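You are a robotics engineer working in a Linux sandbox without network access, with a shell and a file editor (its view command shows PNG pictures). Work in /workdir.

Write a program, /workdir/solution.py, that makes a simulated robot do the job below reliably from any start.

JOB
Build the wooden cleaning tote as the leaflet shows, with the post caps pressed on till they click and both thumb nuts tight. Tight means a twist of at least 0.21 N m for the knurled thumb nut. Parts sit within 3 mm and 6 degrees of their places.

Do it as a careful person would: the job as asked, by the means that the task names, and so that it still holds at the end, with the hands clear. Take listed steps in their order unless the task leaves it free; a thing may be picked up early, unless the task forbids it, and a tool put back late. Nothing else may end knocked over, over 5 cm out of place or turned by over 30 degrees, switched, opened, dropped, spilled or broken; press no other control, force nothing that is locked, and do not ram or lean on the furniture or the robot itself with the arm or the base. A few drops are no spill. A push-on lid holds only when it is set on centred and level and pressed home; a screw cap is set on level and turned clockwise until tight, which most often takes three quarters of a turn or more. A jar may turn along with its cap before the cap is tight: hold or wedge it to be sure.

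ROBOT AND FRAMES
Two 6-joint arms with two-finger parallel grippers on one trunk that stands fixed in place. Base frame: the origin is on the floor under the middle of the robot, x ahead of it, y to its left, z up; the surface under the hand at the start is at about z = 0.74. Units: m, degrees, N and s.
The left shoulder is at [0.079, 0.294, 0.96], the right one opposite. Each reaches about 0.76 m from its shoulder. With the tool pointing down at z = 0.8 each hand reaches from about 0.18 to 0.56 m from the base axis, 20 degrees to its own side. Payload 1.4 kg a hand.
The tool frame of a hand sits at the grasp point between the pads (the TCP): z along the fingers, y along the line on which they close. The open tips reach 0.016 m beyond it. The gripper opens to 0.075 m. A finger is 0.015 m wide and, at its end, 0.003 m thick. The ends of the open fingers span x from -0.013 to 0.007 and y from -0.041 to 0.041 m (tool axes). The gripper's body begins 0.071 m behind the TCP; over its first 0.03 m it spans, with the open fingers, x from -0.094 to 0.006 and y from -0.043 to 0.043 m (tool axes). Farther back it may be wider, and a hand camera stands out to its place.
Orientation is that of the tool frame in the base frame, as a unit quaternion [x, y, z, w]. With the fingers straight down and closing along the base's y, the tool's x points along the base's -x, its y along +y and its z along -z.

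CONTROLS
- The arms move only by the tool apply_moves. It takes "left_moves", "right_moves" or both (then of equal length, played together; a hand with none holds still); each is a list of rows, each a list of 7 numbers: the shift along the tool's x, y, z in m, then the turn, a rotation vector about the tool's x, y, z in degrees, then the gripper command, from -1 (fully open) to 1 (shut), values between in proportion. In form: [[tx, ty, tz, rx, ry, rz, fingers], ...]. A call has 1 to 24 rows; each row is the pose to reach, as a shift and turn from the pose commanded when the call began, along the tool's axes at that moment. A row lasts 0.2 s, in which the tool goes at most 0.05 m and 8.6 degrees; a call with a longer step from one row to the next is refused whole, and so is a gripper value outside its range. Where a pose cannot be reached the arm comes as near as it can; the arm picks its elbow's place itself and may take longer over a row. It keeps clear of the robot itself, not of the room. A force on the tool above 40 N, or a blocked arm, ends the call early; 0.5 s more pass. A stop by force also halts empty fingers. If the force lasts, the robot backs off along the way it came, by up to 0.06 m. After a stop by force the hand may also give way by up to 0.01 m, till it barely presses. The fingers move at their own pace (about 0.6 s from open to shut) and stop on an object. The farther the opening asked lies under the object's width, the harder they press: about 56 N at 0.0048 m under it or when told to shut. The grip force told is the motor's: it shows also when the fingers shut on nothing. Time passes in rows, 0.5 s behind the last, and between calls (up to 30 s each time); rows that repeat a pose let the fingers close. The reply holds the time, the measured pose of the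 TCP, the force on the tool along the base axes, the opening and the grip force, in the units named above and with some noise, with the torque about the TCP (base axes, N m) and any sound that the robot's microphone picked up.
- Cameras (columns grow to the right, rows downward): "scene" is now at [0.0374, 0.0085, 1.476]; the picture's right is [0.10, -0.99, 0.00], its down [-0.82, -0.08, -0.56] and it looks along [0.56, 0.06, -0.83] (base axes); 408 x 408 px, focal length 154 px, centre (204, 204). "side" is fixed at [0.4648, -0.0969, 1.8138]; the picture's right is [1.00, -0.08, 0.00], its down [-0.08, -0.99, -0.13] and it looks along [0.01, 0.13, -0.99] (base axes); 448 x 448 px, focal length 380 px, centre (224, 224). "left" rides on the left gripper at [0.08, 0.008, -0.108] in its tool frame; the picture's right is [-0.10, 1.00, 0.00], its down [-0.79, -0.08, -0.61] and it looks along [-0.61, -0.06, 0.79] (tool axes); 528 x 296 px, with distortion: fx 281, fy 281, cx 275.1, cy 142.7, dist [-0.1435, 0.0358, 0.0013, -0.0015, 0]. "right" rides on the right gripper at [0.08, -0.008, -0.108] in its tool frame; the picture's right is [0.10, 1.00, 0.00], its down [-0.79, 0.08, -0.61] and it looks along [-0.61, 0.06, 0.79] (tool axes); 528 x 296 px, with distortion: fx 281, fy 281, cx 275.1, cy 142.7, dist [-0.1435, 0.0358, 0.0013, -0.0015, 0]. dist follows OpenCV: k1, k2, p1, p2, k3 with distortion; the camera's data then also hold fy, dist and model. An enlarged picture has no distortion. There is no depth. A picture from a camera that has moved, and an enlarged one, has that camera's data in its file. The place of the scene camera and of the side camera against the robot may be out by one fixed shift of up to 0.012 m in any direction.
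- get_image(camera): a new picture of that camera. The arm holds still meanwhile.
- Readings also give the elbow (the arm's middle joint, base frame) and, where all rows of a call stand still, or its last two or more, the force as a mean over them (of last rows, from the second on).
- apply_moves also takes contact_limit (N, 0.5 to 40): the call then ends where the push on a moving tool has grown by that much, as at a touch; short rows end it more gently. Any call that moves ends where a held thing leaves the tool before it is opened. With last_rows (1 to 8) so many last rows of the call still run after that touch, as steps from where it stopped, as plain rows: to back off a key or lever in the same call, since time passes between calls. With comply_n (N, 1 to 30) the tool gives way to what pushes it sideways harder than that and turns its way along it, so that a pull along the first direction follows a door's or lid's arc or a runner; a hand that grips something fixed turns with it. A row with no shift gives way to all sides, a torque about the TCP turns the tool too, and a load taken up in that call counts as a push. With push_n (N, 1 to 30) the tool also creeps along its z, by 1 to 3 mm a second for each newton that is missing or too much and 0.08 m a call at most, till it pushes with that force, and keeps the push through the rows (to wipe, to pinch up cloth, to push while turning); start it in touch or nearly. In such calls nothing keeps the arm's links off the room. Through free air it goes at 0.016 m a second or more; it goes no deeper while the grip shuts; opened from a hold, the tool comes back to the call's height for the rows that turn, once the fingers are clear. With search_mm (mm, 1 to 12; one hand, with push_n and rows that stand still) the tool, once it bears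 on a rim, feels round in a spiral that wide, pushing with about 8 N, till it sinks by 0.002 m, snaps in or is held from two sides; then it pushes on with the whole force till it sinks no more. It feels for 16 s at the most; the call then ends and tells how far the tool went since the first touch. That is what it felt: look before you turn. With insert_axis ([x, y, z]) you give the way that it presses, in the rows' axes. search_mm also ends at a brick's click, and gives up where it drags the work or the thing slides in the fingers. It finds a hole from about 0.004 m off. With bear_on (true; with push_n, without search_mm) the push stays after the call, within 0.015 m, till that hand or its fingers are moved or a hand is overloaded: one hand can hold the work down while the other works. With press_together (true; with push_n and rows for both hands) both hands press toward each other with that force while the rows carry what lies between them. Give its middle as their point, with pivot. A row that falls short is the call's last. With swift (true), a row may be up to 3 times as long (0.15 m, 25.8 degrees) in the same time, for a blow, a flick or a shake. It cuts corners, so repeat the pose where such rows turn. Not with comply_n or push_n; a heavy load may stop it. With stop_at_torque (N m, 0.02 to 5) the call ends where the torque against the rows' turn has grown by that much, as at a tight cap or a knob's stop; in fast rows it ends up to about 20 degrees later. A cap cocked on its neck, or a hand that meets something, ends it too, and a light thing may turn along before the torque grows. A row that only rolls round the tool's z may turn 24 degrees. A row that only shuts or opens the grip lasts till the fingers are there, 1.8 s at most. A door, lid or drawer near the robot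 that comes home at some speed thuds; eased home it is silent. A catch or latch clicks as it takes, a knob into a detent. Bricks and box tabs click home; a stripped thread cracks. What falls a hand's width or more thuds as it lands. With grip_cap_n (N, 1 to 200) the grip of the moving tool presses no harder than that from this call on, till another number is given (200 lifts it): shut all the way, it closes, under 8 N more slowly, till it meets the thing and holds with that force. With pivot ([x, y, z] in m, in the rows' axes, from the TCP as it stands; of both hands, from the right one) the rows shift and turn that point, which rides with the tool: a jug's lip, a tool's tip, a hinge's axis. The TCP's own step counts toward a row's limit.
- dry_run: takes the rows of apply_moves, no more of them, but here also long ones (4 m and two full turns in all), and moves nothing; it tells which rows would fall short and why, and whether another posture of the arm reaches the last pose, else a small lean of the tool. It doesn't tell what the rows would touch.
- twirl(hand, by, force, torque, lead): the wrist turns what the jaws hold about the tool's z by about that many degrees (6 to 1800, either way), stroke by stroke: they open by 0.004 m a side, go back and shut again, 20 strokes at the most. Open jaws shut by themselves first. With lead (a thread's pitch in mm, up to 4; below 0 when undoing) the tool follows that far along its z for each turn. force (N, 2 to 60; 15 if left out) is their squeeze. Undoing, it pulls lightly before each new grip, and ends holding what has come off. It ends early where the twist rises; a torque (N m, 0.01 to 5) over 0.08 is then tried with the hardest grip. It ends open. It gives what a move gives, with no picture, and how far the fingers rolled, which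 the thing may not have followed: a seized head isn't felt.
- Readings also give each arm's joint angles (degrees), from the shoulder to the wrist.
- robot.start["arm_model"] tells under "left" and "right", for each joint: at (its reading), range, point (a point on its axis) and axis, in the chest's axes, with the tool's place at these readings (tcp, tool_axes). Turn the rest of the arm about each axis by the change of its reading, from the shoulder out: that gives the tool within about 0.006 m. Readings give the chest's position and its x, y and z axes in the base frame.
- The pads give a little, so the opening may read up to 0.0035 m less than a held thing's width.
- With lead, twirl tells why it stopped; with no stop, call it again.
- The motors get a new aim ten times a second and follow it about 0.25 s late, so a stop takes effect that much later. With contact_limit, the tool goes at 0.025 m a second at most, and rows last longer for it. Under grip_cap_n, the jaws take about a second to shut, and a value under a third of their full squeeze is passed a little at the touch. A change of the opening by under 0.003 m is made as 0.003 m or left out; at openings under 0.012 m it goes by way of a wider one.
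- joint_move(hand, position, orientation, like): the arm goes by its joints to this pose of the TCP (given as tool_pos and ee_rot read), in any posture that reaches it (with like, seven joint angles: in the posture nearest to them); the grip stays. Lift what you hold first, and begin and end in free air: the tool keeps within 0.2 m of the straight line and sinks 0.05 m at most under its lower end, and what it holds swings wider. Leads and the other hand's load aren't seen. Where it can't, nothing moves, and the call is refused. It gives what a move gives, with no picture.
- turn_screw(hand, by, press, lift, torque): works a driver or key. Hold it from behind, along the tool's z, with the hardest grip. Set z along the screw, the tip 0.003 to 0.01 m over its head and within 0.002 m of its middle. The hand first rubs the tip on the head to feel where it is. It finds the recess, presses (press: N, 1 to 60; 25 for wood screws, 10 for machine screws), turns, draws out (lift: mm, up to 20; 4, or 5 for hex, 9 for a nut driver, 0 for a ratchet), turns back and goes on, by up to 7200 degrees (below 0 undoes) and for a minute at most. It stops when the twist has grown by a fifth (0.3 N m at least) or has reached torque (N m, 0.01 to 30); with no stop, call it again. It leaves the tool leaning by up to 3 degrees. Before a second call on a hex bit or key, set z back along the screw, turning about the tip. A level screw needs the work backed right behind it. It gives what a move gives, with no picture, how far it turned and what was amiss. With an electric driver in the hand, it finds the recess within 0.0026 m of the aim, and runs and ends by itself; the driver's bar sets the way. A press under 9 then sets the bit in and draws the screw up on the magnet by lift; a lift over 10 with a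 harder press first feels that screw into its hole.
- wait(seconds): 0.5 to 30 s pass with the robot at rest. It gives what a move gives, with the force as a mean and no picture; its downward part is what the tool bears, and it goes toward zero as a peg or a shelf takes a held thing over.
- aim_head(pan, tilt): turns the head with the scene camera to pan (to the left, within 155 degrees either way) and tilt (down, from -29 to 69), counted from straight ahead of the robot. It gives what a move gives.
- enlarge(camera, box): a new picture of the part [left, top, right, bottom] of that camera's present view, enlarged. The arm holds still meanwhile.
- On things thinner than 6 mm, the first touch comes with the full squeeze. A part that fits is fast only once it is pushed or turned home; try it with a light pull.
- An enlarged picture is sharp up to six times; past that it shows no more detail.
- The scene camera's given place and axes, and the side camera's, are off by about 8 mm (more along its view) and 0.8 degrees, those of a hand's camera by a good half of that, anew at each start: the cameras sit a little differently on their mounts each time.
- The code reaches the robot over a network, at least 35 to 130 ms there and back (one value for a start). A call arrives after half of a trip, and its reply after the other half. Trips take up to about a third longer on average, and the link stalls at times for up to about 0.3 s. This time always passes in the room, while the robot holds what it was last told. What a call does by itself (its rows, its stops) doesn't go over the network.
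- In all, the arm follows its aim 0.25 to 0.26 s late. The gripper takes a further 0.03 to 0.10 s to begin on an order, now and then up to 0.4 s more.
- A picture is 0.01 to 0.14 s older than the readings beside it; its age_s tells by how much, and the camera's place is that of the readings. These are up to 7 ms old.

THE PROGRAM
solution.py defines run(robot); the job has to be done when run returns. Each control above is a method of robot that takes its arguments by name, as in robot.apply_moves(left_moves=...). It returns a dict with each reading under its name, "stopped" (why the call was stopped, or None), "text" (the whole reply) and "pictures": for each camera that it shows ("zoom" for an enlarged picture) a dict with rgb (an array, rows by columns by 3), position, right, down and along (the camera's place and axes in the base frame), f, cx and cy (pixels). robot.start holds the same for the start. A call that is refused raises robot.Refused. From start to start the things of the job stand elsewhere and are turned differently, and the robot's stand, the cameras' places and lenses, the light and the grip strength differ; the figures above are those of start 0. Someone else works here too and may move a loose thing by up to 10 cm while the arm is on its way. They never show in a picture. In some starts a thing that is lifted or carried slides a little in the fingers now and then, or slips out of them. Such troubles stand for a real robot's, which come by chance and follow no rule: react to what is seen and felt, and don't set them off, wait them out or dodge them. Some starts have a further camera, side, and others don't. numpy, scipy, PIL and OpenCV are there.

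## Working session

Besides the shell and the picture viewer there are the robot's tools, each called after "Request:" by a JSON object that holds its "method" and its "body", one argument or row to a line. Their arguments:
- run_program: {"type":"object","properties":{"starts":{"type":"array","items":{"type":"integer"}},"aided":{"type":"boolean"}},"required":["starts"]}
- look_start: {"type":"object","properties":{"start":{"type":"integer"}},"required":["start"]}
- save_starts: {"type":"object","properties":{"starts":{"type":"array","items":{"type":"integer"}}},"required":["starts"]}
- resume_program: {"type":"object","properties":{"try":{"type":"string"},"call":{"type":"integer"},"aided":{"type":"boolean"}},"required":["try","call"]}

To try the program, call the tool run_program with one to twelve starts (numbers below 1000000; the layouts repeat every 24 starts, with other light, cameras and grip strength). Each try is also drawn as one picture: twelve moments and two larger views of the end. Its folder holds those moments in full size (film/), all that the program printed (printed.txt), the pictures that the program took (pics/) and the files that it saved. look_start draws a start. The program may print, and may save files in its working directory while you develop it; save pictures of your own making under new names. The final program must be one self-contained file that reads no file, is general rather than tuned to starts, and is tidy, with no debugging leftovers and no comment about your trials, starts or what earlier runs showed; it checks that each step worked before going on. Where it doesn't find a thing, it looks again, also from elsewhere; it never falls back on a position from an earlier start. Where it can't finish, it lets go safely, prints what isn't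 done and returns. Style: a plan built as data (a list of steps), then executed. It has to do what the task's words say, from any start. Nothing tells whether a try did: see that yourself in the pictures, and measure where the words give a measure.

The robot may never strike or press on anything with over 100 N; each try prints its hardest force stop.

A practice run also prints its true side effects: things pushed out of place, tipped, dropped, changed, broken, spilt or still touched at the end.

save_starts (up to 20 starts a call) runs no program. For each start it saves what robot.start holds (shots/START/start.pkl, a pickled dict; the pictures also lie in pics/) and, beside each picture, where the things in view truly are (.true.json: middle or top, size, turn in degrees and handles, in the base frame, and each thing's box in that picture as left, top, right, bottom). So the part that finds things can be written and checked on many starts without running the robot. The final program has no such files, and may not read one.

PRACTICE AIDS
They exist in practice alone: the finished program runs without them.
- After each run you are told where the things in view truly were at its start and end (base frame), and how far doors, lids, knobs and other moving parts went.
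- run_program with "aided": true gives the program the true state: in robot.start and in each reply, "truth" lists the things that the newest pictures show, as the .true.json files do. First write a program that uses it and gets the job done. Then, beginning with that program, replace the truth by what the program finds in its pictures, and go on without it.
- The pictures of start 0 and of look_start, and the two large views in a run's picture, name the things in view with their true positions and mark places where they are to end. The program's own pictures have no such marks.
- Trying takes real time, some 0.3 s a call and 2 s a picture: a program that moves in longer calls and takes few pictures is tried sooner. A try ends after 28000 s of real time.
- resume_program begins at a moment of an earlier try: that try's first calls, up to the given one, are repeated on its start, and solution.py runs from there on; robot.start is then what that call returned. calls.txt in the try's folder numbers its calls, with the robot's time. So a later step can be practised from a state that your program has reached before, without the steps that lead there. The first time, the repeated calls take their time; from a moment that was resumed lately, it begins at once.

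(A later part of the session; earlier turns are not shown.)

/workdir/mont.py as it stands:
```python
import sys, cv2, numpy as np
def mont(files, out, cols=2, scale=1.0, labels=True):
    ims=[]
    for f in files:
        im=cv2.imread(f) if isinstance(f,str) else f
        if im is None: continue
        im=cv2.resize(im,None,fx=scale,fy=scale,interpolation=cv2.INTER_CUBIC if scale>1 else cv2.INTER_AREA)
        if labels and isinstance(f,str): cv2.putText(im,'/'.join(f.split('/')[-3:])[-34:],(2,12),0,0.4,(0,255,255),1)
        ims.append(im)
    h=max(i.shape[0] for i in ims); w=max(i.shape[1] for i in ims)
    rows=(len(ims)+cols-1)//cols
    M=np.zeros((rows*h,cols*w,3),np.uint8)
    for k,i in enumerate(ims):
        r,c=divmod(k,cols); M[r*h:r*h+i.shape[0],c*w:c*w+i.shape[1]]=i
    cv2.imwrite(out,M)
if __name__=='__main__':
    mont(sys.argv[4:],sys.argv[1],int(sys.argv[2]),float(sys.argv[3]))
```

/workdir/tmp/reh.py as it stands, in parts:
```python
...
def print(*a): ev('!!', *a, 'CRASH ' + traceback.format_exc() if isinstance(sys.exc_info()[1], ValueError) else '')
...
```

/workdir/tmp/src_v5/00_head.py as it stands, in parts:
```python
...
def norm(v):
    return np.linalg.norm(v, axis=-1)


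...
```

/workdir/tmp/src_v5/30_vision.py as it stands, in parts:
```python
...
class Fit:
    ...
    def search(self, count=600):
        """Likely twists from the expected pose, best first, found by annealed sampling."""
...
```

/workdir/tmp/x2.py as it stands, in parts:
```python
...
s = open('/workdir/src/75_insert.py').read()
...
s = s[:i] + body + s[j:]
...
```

View /workdir/tmp/m.jpg

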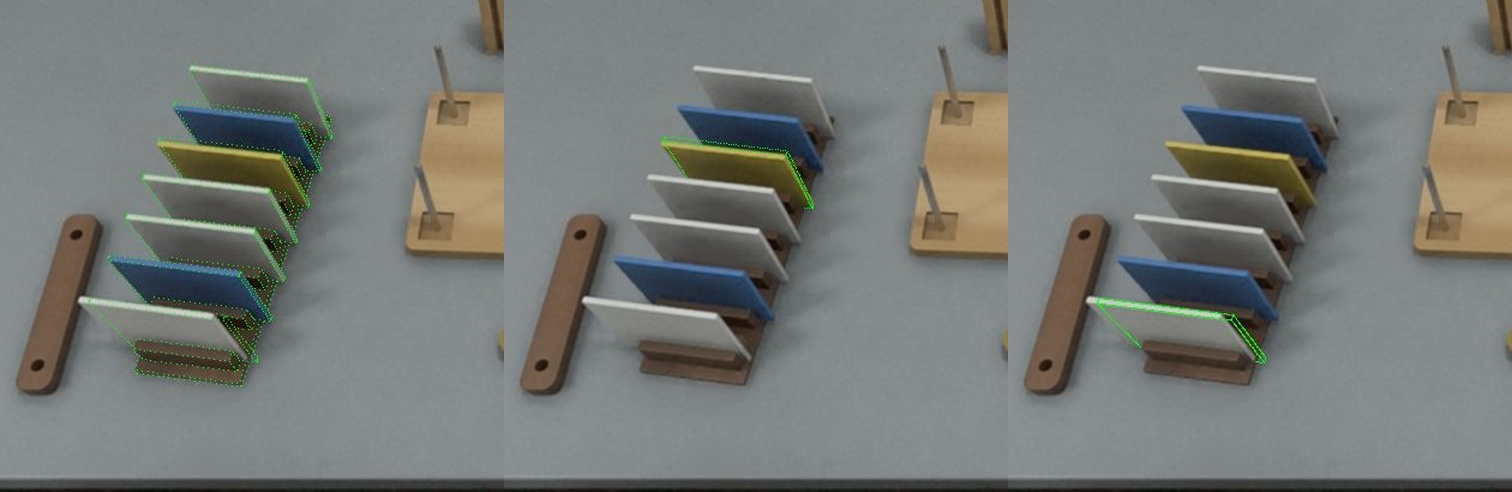

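View /workdir/tmp/m2.jpg

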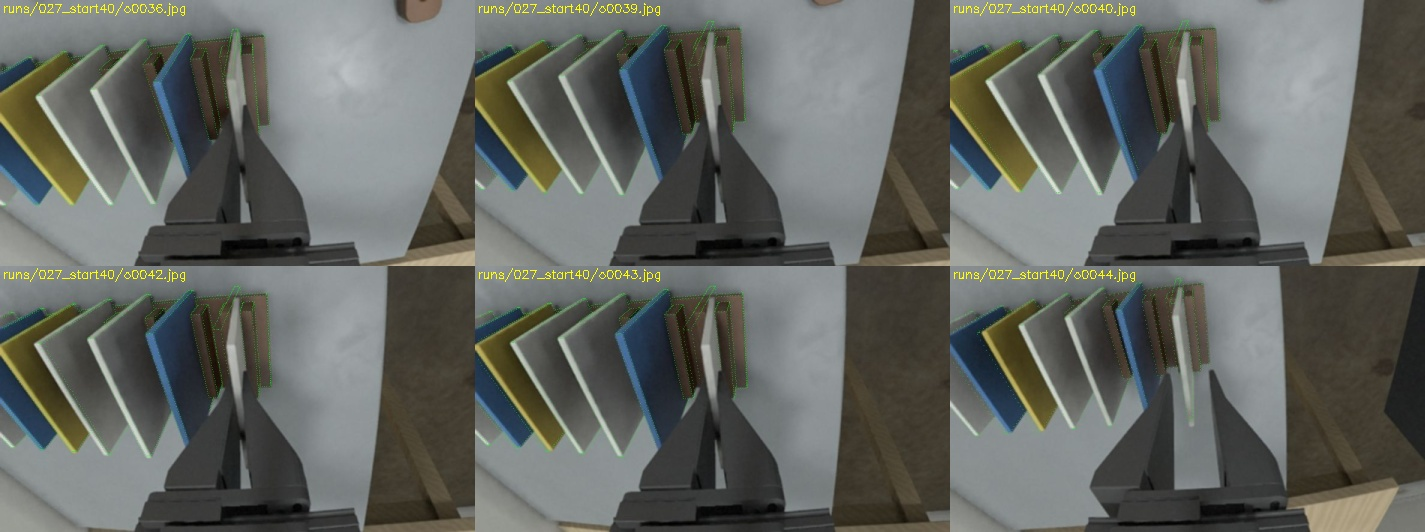

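```bash
cd /workdir && awk -F'[][]' '{split($2,a," "); if (a[1]>=984 && a[1]<=1110) print}' runs/027_start62/out.txt | grep -v "route room\|settle\|grip 49\|turned False" | cut -c1-150 | sed 's/  */ /g' | head -100
```

```text
[ 984 1516] grip 26.7 (0.0)
[ 985 1516] see#350 nut True s0.81 e308 su0 tier0/3 yellow d [-0. 0. -0.3 -0.4 -0.2 0. ] 
[ 987 1518] see#351 nut True s0.78 e286 su0 tier0/3 yellow d [-0. 0. -0. -0. 0.1 0. ] 
[ 988 1520] REPLY apply_moves stopped in row 6 (right hand): the held thing left the tool; the commanded pose is now the measured one ['stopped in row
[ 988 1520] PRINT screw on the thumb nut 2: the arm was stopped in row 6 (right hand): the held thing left the tool; the commanded pose is now the mea
[ 989 1522] grip 16.0 (0.0)
[ 992 1531] swing r p[ 78. -515. 982.] q[-85. -4. 108. 75. 0. 1.] (0.0)
[1000 1531] see#352 base True s0.69 e3020 su6 tier0/3 wood d [-1.3 -1.3 0.7 -0.1 0.3 0. ] 
[1000 1531] see#353 leaflet True s0.90 e450 su1 tier0/1 None d [-0.2 -0. 0.1 -0. 0.1 -0. ] 
[1000 1531] see#354 rack True s0.78 e1930 su1 tier0/1 None d [-0.5 0. 0.1 0. 0. 0. ] 
[1000 1531] see#355 nut True s0.79 e98 su0 tier0/1 yellow d [-0. -0. -0.1 -0. -0. 0. ] 
[1000 1531] find nut True [ 452.2 -122.4 746.5] (0.2)
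[1000 1531] survey missing [] (2.0)
[1000 1531] recover missing [] (2.0)
[1000 1531] carry 0.9 right (0.1)
[1002 1540] swing r p[ 449. -120. 810.] q[25. 39. 90. 41. 12. 54.] (0.1)
[1003 1540] see#356 nut True s0.77 e134 su22 tier0/1 yellow d [-1.2 -0.6 -4.6 -0. -0.1 -0.1] 
[1003 1540] see base None
[1004 1540] see#358 nut True s0.71 e250 su4 tier0/1 yellow d [-0.5 0. -0.7 0.1 0.1 -0. ] 
[1008 1546] grip 26.7 (0.0)
[1009 1546] see#359 nut True s0.54 e142 su5 tier0/3 yellow d [ 1.7 0.1 -2.8 -0. -0.5 0. ] 
[1011 1548] see#360 nut True s0.63 e196 su0 tier0/3 yellow d [ 0.1 -0. -0.1 0. 0.1 -0. ] 
[1013 1555] .25 [ 0.8 2. 38.4] lag [-1. 1.2 -4.2] F [-1.8 -3.6 -2.4] M [ 20. -30. -50.]
[1013 1555] swing r p[293. 100. 982.] q[ 61. 44. 42. 81. -8. -33.] (0.3)
[1014 1555] see#361 base True s0.65 e563 su5 tier0/3 brown d [-3.3 3.9 4.5 0.4 0.7 -0.1] 
[1015 1555] see#362 nut True s0.60 e103 su0 tier0/3 yellow d [-0.1 0.1 0. 0. 0.1 0. ] 
[1015 1555] see#363 base True s0.60 e471 su3 tier1/3 brown d [-0.4 -0.4 -0.6 -0.1 0.1 -0.4] 
[1016 1558] .2 [-0.4 -0.8 23.3] lag [ 0.9 -0.4 2.5] F [1.3 2.6 0.5] M [-30. -40. -20.]
[1017 1559] .2 [-0.1 -0. 16.1] lag [0.2 0.2 1.8] F [1.5 4.5 1.2] M [-60. 10. 0.]
[1018 1559] see#364 nut True s0.60 e105 su0 tier0/3 yellow d [-0. -0. -0. 0. 0. -0.] 
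[1018 1559] see#365 base True s0.60 e469 su4 tier0/3 brown d [-1.5 2.7 1. 0.1 0.4 -0.3] 
[1019 1560] .1 [ 0.6 -1.6 14.9] lag [1.2 0.5 0.8] F [ 0.6 0.4 -0.7] M [-50. 10. -30.]
[1020 1561] .1 [-0.7 -0.4 13.7] lag [1.5 0. 1.3] F [2. 4.6 0.6] M [-60. -10. -20.]
[1021 1562] .1 [-1.2 1. 17.2] lag [ 0.6 -0.6 -2.2] F [-1.6 -1.3 -1.7] M [-30. -40. -20.]
[1022 1563] .1 [ 0.5 0.8 15.2] lag [ 0. 0.2 -2.9] F [-1.8 -2.5 -2. ] M [ 10. -60. -80.]
[1023 1564] .1 [-0.2 -0. 15. ] lag [ 0.2 -0.1 -3.9] F [ 0.5 0.2 -0.1] M [ 10. 0. -20.]
[1024 1565] .4 [-0.2 -0.7 4.3] lag [ 0.9 -0.1 -1. ] F [ 1.6 2.2 -0.4] M [-20. 70. 30.]
[1024 1565] lower nut True 4.3 (0.0)
[1025 1568] .14 [-1.3 -0.2 -1.6] lag [ 0.7 -0.9 -3.8] F [-2.2 -3.7 -2.2] M [70. 20. 40.]
[1026 1569] .1 [-1.1 -0.6 -2.2] lag [ 0.5 -0.9 -4.3] F [1.2 1.5 0.1] M [20. 10. 40.]
[1029 1579] swing r p[ 78. -512. 979.] q[-86. -4. 109. 75. -1. 0.] (0.1)
[1030 1584] swing l p[292. 103. 964.] q[ -32. 5. 102. 74. -0. -100.] (0.1)
[1031 1584] see#366 base True s0.69 e1205 su2 tier0/3 brown d [ 1.5 1.6 0.1 0.2 -0.3 0.1] 
[1032 1584] see#367 base True s0.62 e1624 su0 tier0/3 brown d [ 0. -0.1 -0.1 0. -0.1 0. ] 
[1032 1584] see#368 nut True s0.71 e179 su3 tier0/2 yellow d [-0.5 -0.8 -2.8 -0.3 -0.2 0. ] 
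[1032 1584] sight h -4.9 yaw -93.5 [344.6 101.3] (0.7)
[1036 1591] grip 26.7 (0.0)
[1042 1607] turn_once False n30 (0.1)
[1043 1607] see#369 base True s0.62 e1412 su2 tier0/3 brown d [-0.9 2.8 0.9 0.4 -0.1 0.4] 
[1043 1607] see#370 nut True s0.67 e162 su10 tier0/2 yellow d [ 0.8 -0. 0.1 -0.1 0.2 0. ] 
[1043 1607] sight h -4.8 yaw -93.2 [345.3 101.6] (0.8)
[1046 1610] grip 26.7 (0.0)
[1052 1626] turn_once False n30 (0.1)
[1053 1626] see#371 base True s0.64 e1497 su0 tier0/3 brown d [ 1.3 0.9 0.6 0.1 -0.2 0.1] 
[1053 1626] see#372 nut True s0.66 e157 su7 tier0/2 yellow d [-0. 0.5 0.5 -0.2 0.1 -0. ] 
[1053 1626] sight h -4.3 yaw -93.2 [345.3 101.5] (0.9)
[1055 1629] grip 26.7 (0.0)
[1061 1645] turn_once False n30 (0.1)
[1062 1645] see#373 base True s0.64 e1507 su0 tier0/3 brown d [ 0.9 0.6 0.6 0.1 -0. -0. ] 
[1062 1645] see#374 nut True s0.65 e166 su4 tier0/2 yellow d [-0.2 0.4 0.1 -0. 0. -0. ] 
[1062 1645] sight h -4.1 yaw -93.2 [345.2 101.4] (1.0)
[1064 1648] grip 26.5 (0.0)
[1070 1664] turn_once False n30 (0.1)
[1071 1664] see#375 base True s0.64 e1489 su0 tier0/3 brown d [ 0.6 -0.4 0.2 0. 0.1 -0.1] 
[1071 1664] see#376 nut True s0.69 e169 su5 tier0/2 yellow d [ 0.4 0. -0.5 0. 0.1 -0. ] 
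[1071 1664] sight h -4.5 yaw -93.2 [345.1 101.2] (0.9)
[1071 1664] PRINT screw on the thumb nut 2: the nut does not run down its stud 
[1073 1671] swing l p[ 77. 512. 980.] q[ 85. -3. 107. 77. -1. 3.] (0.0)
[1081 1671] see#377 base True s0.68 e2899 su4 tier0/3 wood d [ 0.1 -0.7 0.6 -0.1 0.1 0.1] 
[1081 1671] see#378 leaflet True s0.90 e455 su1 tier0/1 None d [-0.2 -0. 0.1 -0. 0.1 -0. ] 
[1081 1671] see#379 rack True s0.78 e1927 su0 tier0/1 None d [-0. 0. -0. 0. -0. -0.] 
[1081 1671] survey missing [] (1.7)
[1081 1671] recover missing [] (1.7)
[1082 1678] swing l p[293. 107. 964.] q[ -32. 4. 104. 73. -1. -101.] (0.1)
[1083 1678] see#380 base True s0.69 e1210 su2 tier0/3 brown d [ 1.2 1.2 -0.2 0.1 -0.1 -0.1] 
[1084 1678] see#381 base True s0.63 e1697 su0 tier0/3 wood d [-0.1 0.1 -0. 0. -0.1 -0.2] 
[1084 1678] see#382 nut True s0.68 e173 su0 tier0/2 yellow d [-0. -0. 0.1 -0. 0. 0.1] 
[1084 1678] sight h -4.4 yaw -93.3 [344.7 101.2] (0.9)
[1088 1685] grip 26.5 (0.0)
[1094 1702] turn_once False n31 (0.1)
[1095 1702] see#383 base True s0.64 e1492 su1 tier0/3 brown d [-0.5 1.9 -0. 0.3 0.2 0.3] 
[1095 1702] see#384 nut True s0.69 e173 su1 tier0/2 yellow d [-0. -0.1 -0.3 0. -0. 0. ] 
[1095 1702] sight h -4.7 yaw -93.1 [344.9 101.1] (0.7)
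[1097 1704] grip 26.0 (0.0)
[1101 1713] grip 50.0 (0.0)
[1103 1721] turn_once False n31 (0.1)
[1104 1721] see#385 base True s0.63 e1498 su1 tier0/3 brown d [ 1.7 -0.7 0. -0.1 -0.2 -0.2] 
[1104 1721] see#386 nut True s0.68 e168 su6 tier0/2 yellow d [ 0.4 -0. 0. 0. 0.1 0. ] 
[1104 1721] sight h -4.7 yaw -93.2 [344.9 100.8] (0.9)
[1107 1724] grip 26.2 (0.0)
```

```bash
cd /workdir && cat src/30_vision.py; sed -n '/^def nut_shape/,/^$/p;/^def cap_shape/,/^$/p' src/20_shapes.py
```

```text
# ------------------------------------------------------------------ vision

HUES = {"wood": (0.72, 0.06), "brown": (0.56, -0.04), "yellow": (1.2, 0.35),
        "blue": (-0.85, 0.05), "white": (0.08, 0.02)}
RANDOM = np.random.default_rng(0)


def orthonormal(rot):
    u, _, v = np.linalg.svd(rot)
    return u @ v


def camera_pose(data):
    return pose(data["position"], orthonormal(np.array([data["right"], data["down"], data["along"]]).T))


def sample(image, u):
    u = u.astype(np.float32)
    return cv2.remap(image, u[..., 0], u[..., 1], cv2.INTER_LINEAR, borderMode=cv2.BORDER_REPLICATE)


class Picture:
    """One picture with its lens, the camera's frame and a mask of what the hand covers."""

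    def __init__(self, data, camera):
        self.camera, self.f, self.dist = camera, data["f"], data.get("dist")
        self.centre = np.array([data["cx"], data["cy"]]) - 0.5
        self.rgb = cv2.GaussianBlur(data["rgb"].astype(np.float32), (0, 0), 0.7)
        self.size = np.array(self.rgb.shape[1::-1])
        self.covered = np.zeros(self.rgb.shape[:2], np.uint8)
        light = self.rgb.mean(2) + 25
        self.slopes = [cv2.Sobel(self.rgb, -1, dx, 1 - dx) / (8 * light[..., None]) for dx in (1, 0)]
        self.faint = max(0.035, 4 * np.median(norm(self.slopes[0][::3, ::3])))
        self.maps = {}

    def project(self, points):
        x, y = np.moveaxis(points[..., :2] / np.maximum(points[..., 2:], 1e-3), -1, 0)
        if self.dist is not None:
            k1, k2, p1, p2, _ = self.dist
            r = np.minimum(x * x + y * y, 2.5)
            g = 1 + k1 * r + k2 * r * r
            x, y = x * g + 2 * p1 * x * y + p2 * (r + 2 * x * x), y * g + p1 * (r + 2 * y * y) + 2 * p2 * x * y
        return np.stack([x, y], -1) * self.f + self.centre

    def rays(self, u):
        xy = (u - self.centre) / self.f
        if self.dist is not None:
            xy = cv2.undistortPoints(xy[:, None], np.eye(3), np.array(self.dist))[:, 0]
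        return np.c_[xy, np.ones(len(xy))]

    def shows(self, points, screens=(), grown=0.4 * MM):
        """Which points are in the picture and behind neither the hand nor one of the (shape, pose) screens."""
        u = self.project(points)
        ok = (points[:, 2] > 0.02) & (u > 2).all(1) & (u < self.size - 3).all(1)
        ok[ok] = self.covered[tuple(u[ok].round().astype(int).T[::-1])] == 0
        rays = points / norm(points)[:, None]
        for shape, where in screens:
            middle, radius = shape.ball()
            near = ok & (norm(np.cross(rays, apply(where, middle))) < radius + grown)
            if near.any():
                back = inverse(where)
                ok[near] = ~shape.hides(apply(back, points[near]), back[:3, 3], grown)
        return ok

    def cover(self, points):
        hull = cv2.convexHull(self.project(points).round().astype(np.int32))
        cv2.fillConvexPoly(self.covered, hull, 1)
        cv2.polylines(self.covered, [hull], True, 1, round(self.f / 90))

    def hues(self):
        """Two colour values for each pixel that are zero on the grey table."""
        if "hues" not in self.maps:
            r, g, b = np.moveaxis(np.log(cv2.GaussianBlur(self.rgb, (0, 0), 1) + 6), 2, 0)
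            hues = np.dstack([r - b, g - (r + b) / 2])
            if self.camera.cast is None:
                some = hues[::4, ::4][(self.rgb[::4, ::4].mean(2) > 50) & (self.covered[::4, ::4] == 0)]
                self.camera.cast = np.median(some[np.abs(some[:, 0] + 0.05) < 0.4], 0)
            self.maps["hues"] = hues - self.camera.cast
        return self.maps["hues"]

    def painted(self, colours):
        """A mask of the pixels that have about one of the colours."""
        near = [norm((self.hues() - HUES[c]) * (1, 3)) < (0.1 if c == "white" else 0.38) for c in colours]
        light = self.rgb.mean(2) / np.median(self.rgb)
        lit = [mask & (light > (1.25 if c == "white" else 0.3)) for c, mask in zip(colours, near)]
        return cv2.erode(np.uint8(np.any(lit, 0) & (self.covered == 0)), np.ones((3, 3)))

    def edge_map(self, level):
        """Edge strength in eight directions, pooled over cells of 2 ** level pixels."""
        if 0 not in self.maps:
            gx, gy = self.slopes
            xx, yy, xy = (gx * gx).sum(2), (gy * gy).sum(2), (gx * gy).sum(2)
            angle = np.arctan2(2 * xy, xx - yy) / 2
            strength = (xx + yy) / (xx + yy + self.faint ** 2)
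            self.maps[0] = np.array([np.where(self.covered, 0.2, strength * np.maximum(
                np.cos(2 * angle - k * np.pi / 4), 0) ** 2) * 255 for k in range(8)], np.uint8)
        if level not in self.maps:
            cell = 2 ** level
            self.maps[level] = np.array([cv2.GaussianBlur(cv2.dilate(m, np.ones((cell + 1,) * 2))[::cell, ::cell],
                                                          (0, 0), 0.7) for m in self.maps[0]])
        return self.maps[level]

    def nearest_edges(self, u, normals, reach):
        """For each point the way to the best edge along its normal, and that edge's strength."""
        steps = np.arange(-np.ceil(2.5 * reach) - 1, np.ceil(2.5 * reach) + 1.1, 0.5)
        lines = u[:, None] + steps[:, None] * normals[:, None]
        along = normals[:, None, ::-1] * (1.2, -1.2)
        profile = sum(sample(self.rgb, lines + k * along) for k in (-1, 0, 1)) / 3
        slope = norm(profile[:, 2:] - profile[:, :-2])
        a, b, c = slope[:, :-2], slope[:, 1:-1], slope[:, 2:]
        peak = (b > a) & (b >= c)
        offset = steps[2:-2] + 0.25 * peak * (a - c) / np.minimum(a - 2 * b + c, -1e-9)
        contrast = peak * b / (profile[:, 2:-2].mean(2) + 25)
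        strength = contrast ** 2 / (contrast ** 2 + self.faint ** 2)
        best = np.arange(len(u)), (strength * np.exp(-0.5 * (offset / reach) ** 2)).argmax(1)
        return offset[best], strength[best]


Match = namedtuple("Match", "T information score evidence")


class Fit:
    """Fits a shape to a picture, given its expected pose T in the camera and the covariance of that."""

    def __init__(self, picture, shape, T, cov, others=()):
        self.picture, self.shape, self.T, self.cov, self.others = picture, shape, T, cov, others
        self.weight = np.linalg.inv(cov)

    def visible(self, T, most):
        eye = inverse(T)[:3, 3]
        points, tangents = self.shape.edges(eye)
        stride = max(1, int(len(points) / (4 * most)), int(2 * norm(eye) / self.picture.f / MM))
        points, tangents = points[::stride], tangents[::stride]
        ok = ~self.shape.hides(points, eye)
        ok[ok] = self.picture.shows(apply(T, points[ok]), self.others)
        keep = np.flatnonzero(ok)[::max(1, round(ok.sum() / most))]
        return points[keep], tangents[keep], ok.sum() * stride * MM * self.picture.f / norm(eye)

    def linearise(self, T, points, tangents):
        """Pixels, their normals, and how they move with a twist of the shape."""
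        moves = [np.broadcast_to(e, points.shape) for e in np.eye(3)] + [np.cross(e, points) for e in np.eye(3)]
        u = self.picture.project(apply(T, points))
        change = (self.picture.project(apply(T, points + 1e-6 * np.array(moves + [tangents]))) - u) / 1e-6
        normals = change[6, :, ::-1] * (-1, 1) / (norm(change[6])[:, None] + 1e-9)
        return u, normals, np.moveaxis(change[:6], 0, -1)

    def search(self, count=600):
        """Likely twists from the expected pose, best first, found by annealed sampling."""
        points, tangents, _ = self.visible(self.T, 160)
        if len(points) < 12:
            return [], 0
        u, normals, flow = self.linearise(self.T, points, tangents)
        bins = np.round(np.arctan2(normals[:, 1], normals[:, 0]) * 8 / np.pi).astype(int) % 8
        stiffness = np.einsum("nij,nik->jk", flow, flow) / len(u)
        top = int(np.clip(np.log2(np.sqrt(np.trace(stiffness @ self.cov)) / 2), 0, 4))
        twists, cov = np.zeros((1, 6)), self.cov * 1.5
        for level in (top, *range(top, -1, -1), 0):
            fresh = RANDOM.normal(size=(count, 6)) @ np.linalg.cholesky(cov).T
            twists = np.vstack([twists, twists[RANDOM.integers(len(twists), size=count)] + fresh])
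            maps = self.picture.edge_map(level)
            cells = ((u + (twists @ flow.reshape(-1, 6).T).reshape(len(twists), -1, 2)) / 2 ** level + 0.5).astype(int)
            rows, columns = (np.clip(cells[..., k], 0, maps.shape[2 - k] - 1) for k in (1, 0))
            scores = maps[bins, rows, columns].mean(1) / 255 - 0.002 * ((twists @ self.weight) * twists).sum(1)
            apart = twists @ np.linalg.cholesky(stiffness + 1e-6 * np.eye(6)) / 2 ** level
            ranked, best = np.argsort(-scores)[:200], []
            while len(ranked) and len(best) < 12:
                best.append(ranked[0])
                ranked = ranked[norm(apart[ranked] - apart[ranked[0]]) > 1.5]
            twists, cov = twists[best], np.linalg.inv(self.weight + stiffness / 4 ** level)
        return twists, scores[best[0]]

    def refine(self, twist, reaches=(2.5, 2, 1.5, 1.2, 1, 1)):
        """Draws the edges onto those of the picture; the seventh unknown is the shape's swell."""
        T, weight = self.T @ from_twist(twist), block_diag(self.weight, 1)
        for k, reach in enumerate(reaches):
            if k % 3 == 0:
                points, tangents, length = self.visible(T, 500)
                if len(points) < 12:
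                    return None
            u, normals, flow = self.linearise(T, points, tangents)
            slope = np.einsum("ni,nij->nj", normals, flow)
            slope = np.c_[slope, slope[:, 1] * np.sign(points[:, 1]) * self.shape.swell]
            offset, strength = self.picture.nearest_edges(u, normals, reach)
            twist, step = np.r_[to_twist(inverse(self.T) @ T), 0], np.zeros(7)
            for _ in range(3):
                w = strength / (1 + ((offset - slope @ step) / (0.6 * reach)) ** 2) ** 2
                w *= min(length / 3, 80) / len(w) / 0.4 ** 2
                H = slope.T @ (slope * w[:, None])
                step = np.linalg.solve(H + weight, slope.T @ (w * offset) - weight @ twist)
            T = T @ from_twist(step[:6])
        score = (strength * np.exp(-0.5 * ((offset - slope @ step) / 0.7) ** 2)).mean()
        return Match(T, H[:6, :6] - np.outer(H[6, :6], H[6, :6]) / (H[6, 6] + 1), score, (score - 0.3) * length)

    def best(self, twists=None):
        twists = self.search()[0] if twists is None else twists
        matches = [m for m in map(self.refine, twists[:3]) if m]
        return max(matches, key=lambda m: m.evidence - 2 * self.surprise(m), default=None)

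    def surprise(self, match):
        twist = to_twist(inverse(self.T) @ match.T)
        return twist @ self.weight @ twist

    def plausible(self, match):
        """Whether a match is near enough, and has the more evidence the farther off it is."""
        return self.surprise(match) < 50 and match.evidence > 2 * norm(match.T[:3, 3] - self.T[:3, 3]) / MM

    def share(self):
        """How much of the side that faces the camera is in view."""
        eye = inverse(self.T)[:3, 3]
        points = self.shape.edges(eye)[0][::5]
        return self.picture.shows(apply(self.T, points[~self.shape.hides(points, eye)]), self.others).mean()

    def room(self, T, but=None):
        """How far the shape's core is from the other shapes."""
        core = apply(T, self.shape.core)
        return min((other.distance(apply(inverse(U), core)).min(initial=1) for other, U in self.others
                    if other is not but), default=1)

    def colour(self, T, likely):
        """The name of the colour that the picture has within the shape; near misses go to the likely ones."""
        core = self.shape.core[self.picture.shows(apply(T, self.shape.core), self.others)]
        if not len(core):
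            return None
        hue = np.median(sample(self.picture.hues(), self.picture.project(apply(T, core))[None])[0], 0)
        return min(HUES, key=lambda name: norm((hue - HUES[name]) * (1, 3)) - 0.25 * (name in likely))


def cap_shape():
    s = Shape(list(itertools.product((-6, 0, 6), (-6, 0, 6), (0,))))
    s.tube(14, (-11, -0.6))
    s.tube(12, (-0.6, 7.3))
    s.solid((-6, 6), (-6, 6), (7.3, 10.5))
    s.ring(14, -11, -0.6)
    s.ring(12, 7.3)
    return s

def nut_shape():
    s = Shape(list(itertools.product((-8, 8), (-8, 0, 8), (0, 5))))
    s.tube(13.9, (-3.6, 7.5))
    s.tube(9, (-7.5, -3.6))
    s.ring(14, -3.6, 7.5)
    s.ring(9, -7.5)
    s.ring(4.4, -7.5, 7.5)
    return s
```

```bash
cd /workdir && grep -l "left the tool" runs/*/out.txt | while read f; do echo "== $f"; grep -B3 "REPLY.*left the tool" $f | grep -v "^--" | cut -c1-110 | sed 's/  */ /g' | tail -4; done 2>&1 | tail -70; python3 mont.py tmp/m.jpg 3 0.65 runs/027_start62/o03{58,59,62,68,72}.jpg runs/027_start40/o0186.jpg
```

```text
== runs/012_start7/out.txt
[ 264 465] settle True [ 0.4 -0.2 0.1] (0.0)
[ 265 466] grip 26.5 (0.0)
[ 267 468] see#103 nut True s0.46 e84 su4 tier2/3 yellow d [ 5.2 -0.1 -6. -2.1 -4.1 -0. ] 
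[ 268 471] REPLY apply_moves stopped in row 4 (left hand): the held thing left the tool; the commanded pose i
== runs/013_start5/out.txt
[ 357 470] PRINT put in the thumb nut 1: the base is not to be seen
[ 357 470] STEP let go real 435 cpu 88
[ 357 470] ferry nut 0.6 left [410. 515.] (0.2)
[ 358 497] REPLY apply_moves stopped in row 13 (left hand): the held thing left the tool; the commanded pose 
== runs/018_start7/out.txt
[ 221 358] see#94 post True s0.81 e541 su2 tier0/3 wood d [-0.6 0.2 0.4 0.8 -0.4 0.1] err [-1.2 9.9 -0
[ 223 361] see#95 post True s0.80 e539 su0 tier0/3 wood d [ 0.1 -0. -0.1 0. -0.1 0. ] err [-0.8 9.4 -1
[ 223 361] route room 40 mid 40 40 via [ 18 29 72 75 -3 14 37 16 95 50 0 -28]
[ 224 366] REPLY apply_moves stopped in row 23 (right hand): the held thing left the tool; the commanded pose
== runs/022_start6/out.txt
[ 752 1179] settle True [ 0.1 -0.6 -0.2] (0.0)
[ 753 1181] grip 25.9 (0.0)
[ 754 1181] see#284 nut True s0.74 e242 su1 tier0/3 yellow d [-0.1 -0.1 0.7 -0.4 0.4 0. ] 
[ 755 1184] REPLY apply_moves stopped in row 6 (left hand): the held thing left the tool; the commanded pose i
== runs/023_start16/out.txt
[ 107 197] see#56 nut True s0.69 e214 su0 tier0/3 yellow d [-0.2 0. 0.9 0.2 0.4 0. ] 
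[ 109 200] see#57 nut True s0.70 e220 su1 tier0/3 yellow d [ 0.1 0. -0.2 -0.1 -0. -0. ] 
[ 109 200] route room 35 mid 40 40 via [ 50 31 90 51 -2 -42 48 22 98 53 -1 -4]
[ 110 206] REPLY apply_moves stopped in row 22 (right hand): the held thing left the tool; the commanded pose
== runs/026_start61/out.txt
[1005 1675] see#391 nut True s0.78 e260 su1 tier0/3 yellow d [ 0.3 -0.2 0.9 0.2 0.5 0. ] 
[1007 1678] see#392 nut True s0.76 e248 su0 tier0/3 yellow d [ 0.1 0. -0.1 -0.1 -0.1 0. ] 
[1007 1678] route room 40 mid 40 40 via [16 34 80 50 0 31 20 28 85 49 -2 44]
[1008 1682] REPLY apply_moves stopped in row 14 (right hand): the held thing left the tool; the commanded pose
== runs/027_start35/out.txt
[ 830 1260] settle True [-0.2 0.3 0.6] (0.0)
[ 831 1261] grip 26.2 (0.0)
[ 832 1261] see#320 nut True s0.78 e268 su0 tier0/3 yellow d [-0. -0.1 0.8 -0. 0.3 0. ] 
[ 833 1264] REPLY apply_moves stopped in row 7 (right hand): the held thing left the tool; the commanded pose 
== runs/027_start40/out.txt
[ 359 560] settle True [-0.5 0. -0.4] (0.0)
[ 360 561] grip 26.7 (0.0)
[ 361 561] see#165 nut True s0.85 e307 su0 tier0/3 yellow d [ 0.8 -0.1 0.2 -0.1 0.3 0. ] 
[ 362 563] REPLY apply_moves stopped in row 7 (left hand): the held thing left the tool; the commanded pose i
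== runs/027_start62/out.txt
[ 985 1516] see#350 nut True s0.81 e308 su0 tier0/3 yellow d [-0. 0. -0.3 -0.4 -0.2 0. ] 
[ 987 1518] see#351 nut True s0.78 e286 su0 tier0/3 yellow d [-0. 0. -0. -0. 0.1 0. ] 
[ 987 1518] route room 40 mid 40 24 via [ 42 27 68 57 2 -9 42 35 46 65 -14 -19]
[ 988 1520] REPLY apply_moves stopped in row 6 (right hand): the held thing left the tool; the commanded pose 
```

View /workdir/tmp/m.jpg

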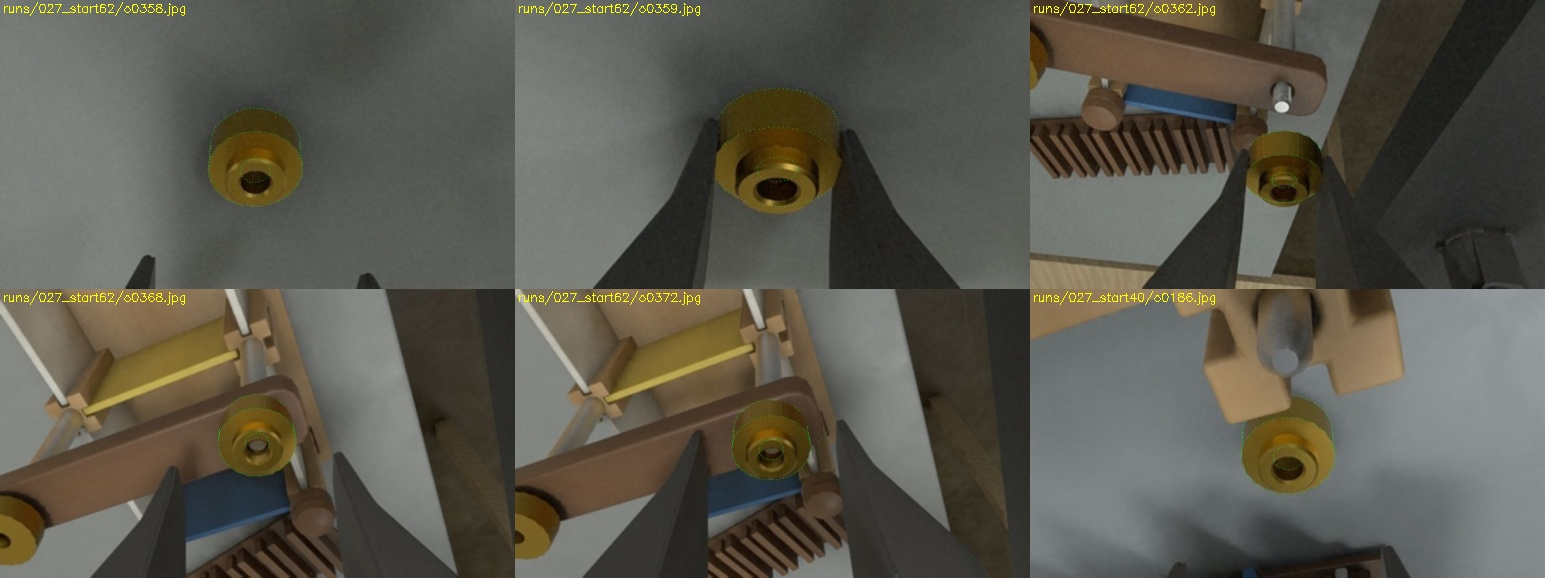

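```bash
cd /workdir && python3 - <<'E'
import re,glob,numpy as np
for f in sorted(glob.glob('runs/02[4-7]*/out.txt')):
    held=False; out=[]
    for l in open(f):
        m=re.search(r'grip ([\d.]+) ',l)
        if m: 
            g=float(m.group(1)); held = (22<g<28.5 and abs(g-23.5)>0.05 and abs(g-24.0)>0.3) or g<5; n=0
        m=re.search(r'\[ *(\d+) +\d+\] +see#\d+ (post|nut|cap|bar|panel) True s([\d.]+) e\d+ su(\d+) tier(\d)/(\d) \S+ d \[(.*?)\]',l)
        if m and held and m.group(6) in '23':
            d=np.array(m.group(7).split(),float); n+=1
            if n>1 and np.linalg.norm(d[:3])>2.5: out.append('%s@%s %s'%(m.group(2),m.group(1),d[[0,2,4]]))
    if out: print(f[5:-8],'; '.join(out))
E
cat tmp/reh.py | head -120
```

```text
024_start28 post@262 [ 3.  -5.2  0. ]; post@322 [ 0.5 -3.6 -0.2]; panel@361 [-2.  -3.5  3. ]; panel@395 [-1.7 -2.1  2.4]
024_start36 panel@351 [-1.9 -6.2  2.6]
024_start37 post@124 [-19.6 -10.4  27.5]; post@126 [-2.4  1.5  1.7]
024_start38 post@156 [-2.6  1.4 -1. ]; panel@406 [-1.6 -5.9  2. ]; bar@821 [-2.5  2.7  1.1]
024_start39 panel@576 [-1.2 -6.   1.6]
025_start18 panel@435 [-1.6 -4.3  2.8]; panel@555 [ 0.1 -2.7 -0.1]
025_start19 panel@378 [ 2.2 -7.6  0.2]
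025_start20 bar@58 [ 1.5 -3.1 -2. ]; post@126 [ 0.  -3.  -0.2]; post@175 [ 0.9 -3.2 -2. ]
025_start22 post@277 [-0.9 -9.7  1.2]; panel@358 [-1.4 -5.4  2.7]
025_start23 panel@377 [-0.4  3.7  0.8]
026_start24 panel@425 [-0.5  2.6  0.9]
026_start25 panel@376 [ 2.4  2.4 -3.6]; panel@452 [-0.8 -3.1  2.1]; panel@569 [-0.2 -4.2  1.8]
026_start27 bar@91 [-2.3  3.7  1.7]; post@263 [ 0.5 -3.7 -1.1]; panel@308 [-0.4 -4.7  1.1]; panel@349 [-1.5 -4.1  4.3]
026_start29 post@163 [ 0.1 -3.3 -0.5]; post@222 [ 0.3 -3.1  0.3]; post@225 [ 0.1 -5.1 -0.4]; panel@359 [-2.  -3.7  2.9]
026_start31 panel@629 [-1.4 -6.6  1.9]; bar@836 [ 1.5 -2.8 -1.4]; bar@841 [-0.9  2.8  1.7]; bar@865 [-1.3  2.3  0.8]
026_start32 post@187 [-0.  -3.2  0.1]; post@246 [ 0.5 -7.  -0.5]; panel@316 [ 0.  -2.8 -0. ]; panel@388 [-1.  -3.6  2.2]; panel@505 [-1.1 -4.6  2.7]
026_start46 post@217 [-0.6 -7.5 -0.4]; post@221 [ 2.1 -1.6  0.9]; post@278 [ 1.6 -2.2  0.2]; panel@409 [-2.1 -7.   3.2]
026_start61 post@63 [-0.1 -3.  -1.4]; panel@541 [-1.2 -4.3  2.1]
027_start33 post@89 [-0.8 -3.2  1.1]; post@157 [-2.6  1.2  3.3]; post@160 [ 0.6 -5.2  2. ]; panel@384 [-2.2 -4.9  4.3]; panel@389 [-1.2 -3.   2.8]
027_start35 panel@388 [-2.9 -7.3  4.1]
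027_start42 bar@785 [-1.2  2.2  1.1]
027_start43 post@215 [-1.4  2.  -0.2]
027_start44 bar@61 [ 2.  -3.6 -1.9]; panel@361 [-1.8 -3.6  2.3]
027_start47 post@121 [-0.6 -3.4  2.5]; post@302 [-0.3 -4.9  1.9]
027_start54 bar@282 [ 4.1 -1.8 -1. ]; panel@504 [-1.4 -4.5  1.9]
027_start60 bar@90 [-1.1  2.3  1.2]
027_start62 post@322 [-0.1 -2.9 -0.2]; panel@403 [ 1.   2.4 -2.2]; panel@558 [-2.7 -8.   4.3]
"""offline rehearsal of the planner: perfect kinematic robot, no vision. usage: reh.py [-v] layout[:seed] ..."""
exec(open('/workdir/tmp/off.py').read())
import traceback, builtins
V = '-v' in sys.argv
S = dict(t=0.0, ev=[], job=None)
def ev(*a):
    S['ev'].append(' '.join(map(str, a)))
    if V: builtins.print('[%4.0f]' % S['t'], *a, flush=True)
def print(*a): ev('!!', *a, 'CRASH ' + traceback.format_exc() if isinstance(sys.exc_info()[1], ValueError) else '')
class Mock:
    class Refused(Exception): pass
    def __init__(s):
        s.start = pickle.load(open('/workdir/shots/0/start.pkl', 'rb'))
        s.rep = {k: v for k, v in s.start.items() if k != 'pictures'}; s.rep.update(text='', stopped=None)
    def apply_moves(s, left_moves=None, right_moves=None, **k):
        side, rows = ('left', left_moves) if left_moves else ('right', right_moves)
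        arm = [a for a in S['job'].arms if a.side == side][0]
        rep = s.rep = dict(s.rep); rep['text'] = ''
        T = arm.read()
        for r in rows:
            N = arm.command @ from_twist(np.r_[r[:3], np.array(r[3:6]) * DEG]); q = backward(side, N); S['t'] += .2
            if not np.isfinite(q).all() or (q < JOINT_LOW - 9 * DEG).any() or (q > JOINT_HIGH + 3 * DEG).any():
                rep['text'] = 'out of reach'; ev('   short', side, (N[:3, 3] * 1e3).round(), (q / DEG).round()); break
            T = N
        S['t'] += .6
        sp = Space(S['job'].world, arm.tool, arm.gap()); c = sp.centres(backward(side, T)); d = (BODY.distance(c) - sp.radii).min()
        if d < 0: ev('   body %.0f' % (d * 1e3), side)
        rep[side + '_tool_pos'] = list(T[:3, 3]); rep[side + '_ee_rot'] = list(Rotation.from_matrix(T[:3, :3]).as_quat())
        rep[side + '_finger_gap'] = arm.opening or S.get('width', .024)
        return rep
    def aim_head(s, **k): pass
Arm.look = lambda s, *a: None
Arm.find_fingers = lambda s: None
World.observe = World.track = lambda s, *a, **k: True
World.find_lost = lambda s, p: None
Job.survey = lambda s: s.use(None)
Job.look_around = lambda s: None
Insertion.holds_fast = lambda s: True
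CapInsertion.put_in = lambda s: s.lower(1.5 * MM, 1) or True
_hand = Insertion.hand_over
def turn_once(s):
    s.arm.grip(0); s.arm.send(s.commands(s.stroke, -3 * MM)); s.arm.grip(s.way.opening); ev('   stroke', len(s.stroke)); return True
Tightening.turn_once = turn_once
_seize = Job.seize
def seize(s, arm, thing, *a):
    S['width'] = HANDLING[thing.kind].width if thing.kind in HANDLING else .012
    _seize(s, arm, thing, *a)
Job.seize = seize
def traced(cls, name, show):
    fn = getattr(cls, name)
    def w(s, *a, **k):
        t = time.process_time(); r = fn(s, *a, **k); x = show(s, a, r)
        if x: ev('  ', name, x, '(%.1f)' % (time.process_time() - t))
        return r
    setattr(cls, name, w)
traced(Planner, 'supply', lambda s, a, r: '%s %.1f %s %s %s' % (a[0].kind, r[0].cost, r[0].arm and r[0].arm.side, r[0].thing and (r[0].thing.world()[:2, 3] * 1e3).round(), '' if r[1] is None else 'FERRY %s' % (r[1][:2, 3] * 1e3).round()))
traced(Job, 'put_down', lambda s, a, r: '%s' % (a[1][:2, 3] * 1e3).round())
traced(Planner, 'hindrance', lambda s, a, r: '%s by %s' % (a[0].kind, r[0] and r[0].kind))
traced(Planner, 'hemmed_in', lambda s, a, r: [(t.kind, (t.world()[:2, 3] * 1e3).round()) for t in r])
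traced(Planner, 'best_haul', lambda s, a, r: '%s %.1f %s %s -> %s turn %.0f blockers %s' % (a[0].kind, r.cost, r.arm.side, (r.path[0][:2, 3] * 1e3).round(), (r.path[-1][:2, 3] * 1e3).round(), wrap(heading(r.path[-1]) - heading(r.path[0])) / DEG, [t.kind for t in r.blockers]))
_init = Job.__init__
def layout(W, n, seed):
    rng = np.random.default_rng(seed); D = pickle.load(open(f'/workdir/tmp/W{n}.pkl', 'rb')); W.table_edges = D[-1]
    G = np.eye(4)
    if seed:
        G = shift(.45 + rng.uniform(-.02, .02), rng.uniform(-.03, .03)) @ turn('z', rng.uniform(-4, 4) * DEG) @ shift(-.45)
    for t, (k, T, c, ok, _) in zip(W.things, D[:-1]):
        t.colour = c
        if k == 'panel': continue
        if ok: t.attach(W.table, G @ T, spread(1, 1))
    for t, c in zip(W.all('panel'), 'white blue white white yellow blue white'.split()):
        if sorted(str(p.colour) for p in W.all('panel')) != sorted('white blue white white yellow blue white'.split()): 
            for t, c in zip(W.all('panel'), 'white blue white white yellow blue white'.split()): t.colour = c
    def free(t, T, m):
        g = Ground([footprint(o) for o in W.things if o.known() and o is not t and o.kind != 'stand'], W.table_edges)
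        return g.clearance(outline(t.shape, T)) > m and T[0, 3] > .18 and T[0, 3] < .66
    for t in W.things:
        if t.parent is None and t.kind in HANDLING:
            while True:
                T = shift(rng.uniform(.2, .6), rng.uniform(-.4, .4)) @ KINDS[t.kind].rests[0].T
                if free(t, T, .03): t.attach(W.table, T, spread(1, 1)); break
        elif seed and t.parent is W.table and t.kind in HANDLING:
            for _ in range(20):
                T = shift(*rng.uniform(-.04, .04, 2)) @ t.T @ turn('z', rng.uniform(-1, 1))
                if free(t, T, .022): t.T = T; break
def init(s, robot):
    _init(s, robot); S['job'] = s; layout(s.world, *S['which']); rng = np.random.default_rng(S['which'][1] + 1000 * S['which'][0])
    for a in s.arms: a.tool.errors[6:12] = rng.normal(size=6) * Tool.OFFSET * .9
Job.__init__ = init
_attempt = attempt
def attempt(job, step, n):
    if V: ev(step.name)
    step = step._replace(skill=getattr(Job, step.skill.__name__, Job.survey))
    return _attempt(job, step, min(n, 6))
if __name__ == '__main__':
  for a in sys.argv[1:]:
    if a[0] == '-': continue
    S.update(t=0.0, ev=[], which=(int(a.split(':')[0]), int((a + ':0').split(':')[1]))); t0 = time.process_time()
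    try: run(Mock())
    except Exception: ev('!! CRASH', traceback.format_exc())
    E = S['ev']; costs = [float(e.split()[2]) for e in E if e.split()[0] == 'supply']
    builtins.print(a, 'OK  ' if any('is built' in e for e in E) else 'FAIL', 't %.0f cpu %.0f' % (S['t'], time.process_time() - t0), 'maxcost %.1f' % max(costs or [0]), 'putdowns', sum('put_down' in e for e in E), 'hauls', [e.split()[1][0] for e in E if 'best_haul' in e], 'strokes', [e.split()[1] for e in E if 'stroke ' in e], flush=True)
    last = None
    for e in E:
        if ('!!' in e and 'is built' not in e or 'short' in e or 'body' in e) and not V and e[:9] + e[-12:] != last: builtins.print('     ', e[:140] if 'CRASH' not in e else e, flush=True); last = e[:9] + e[-12:]
```

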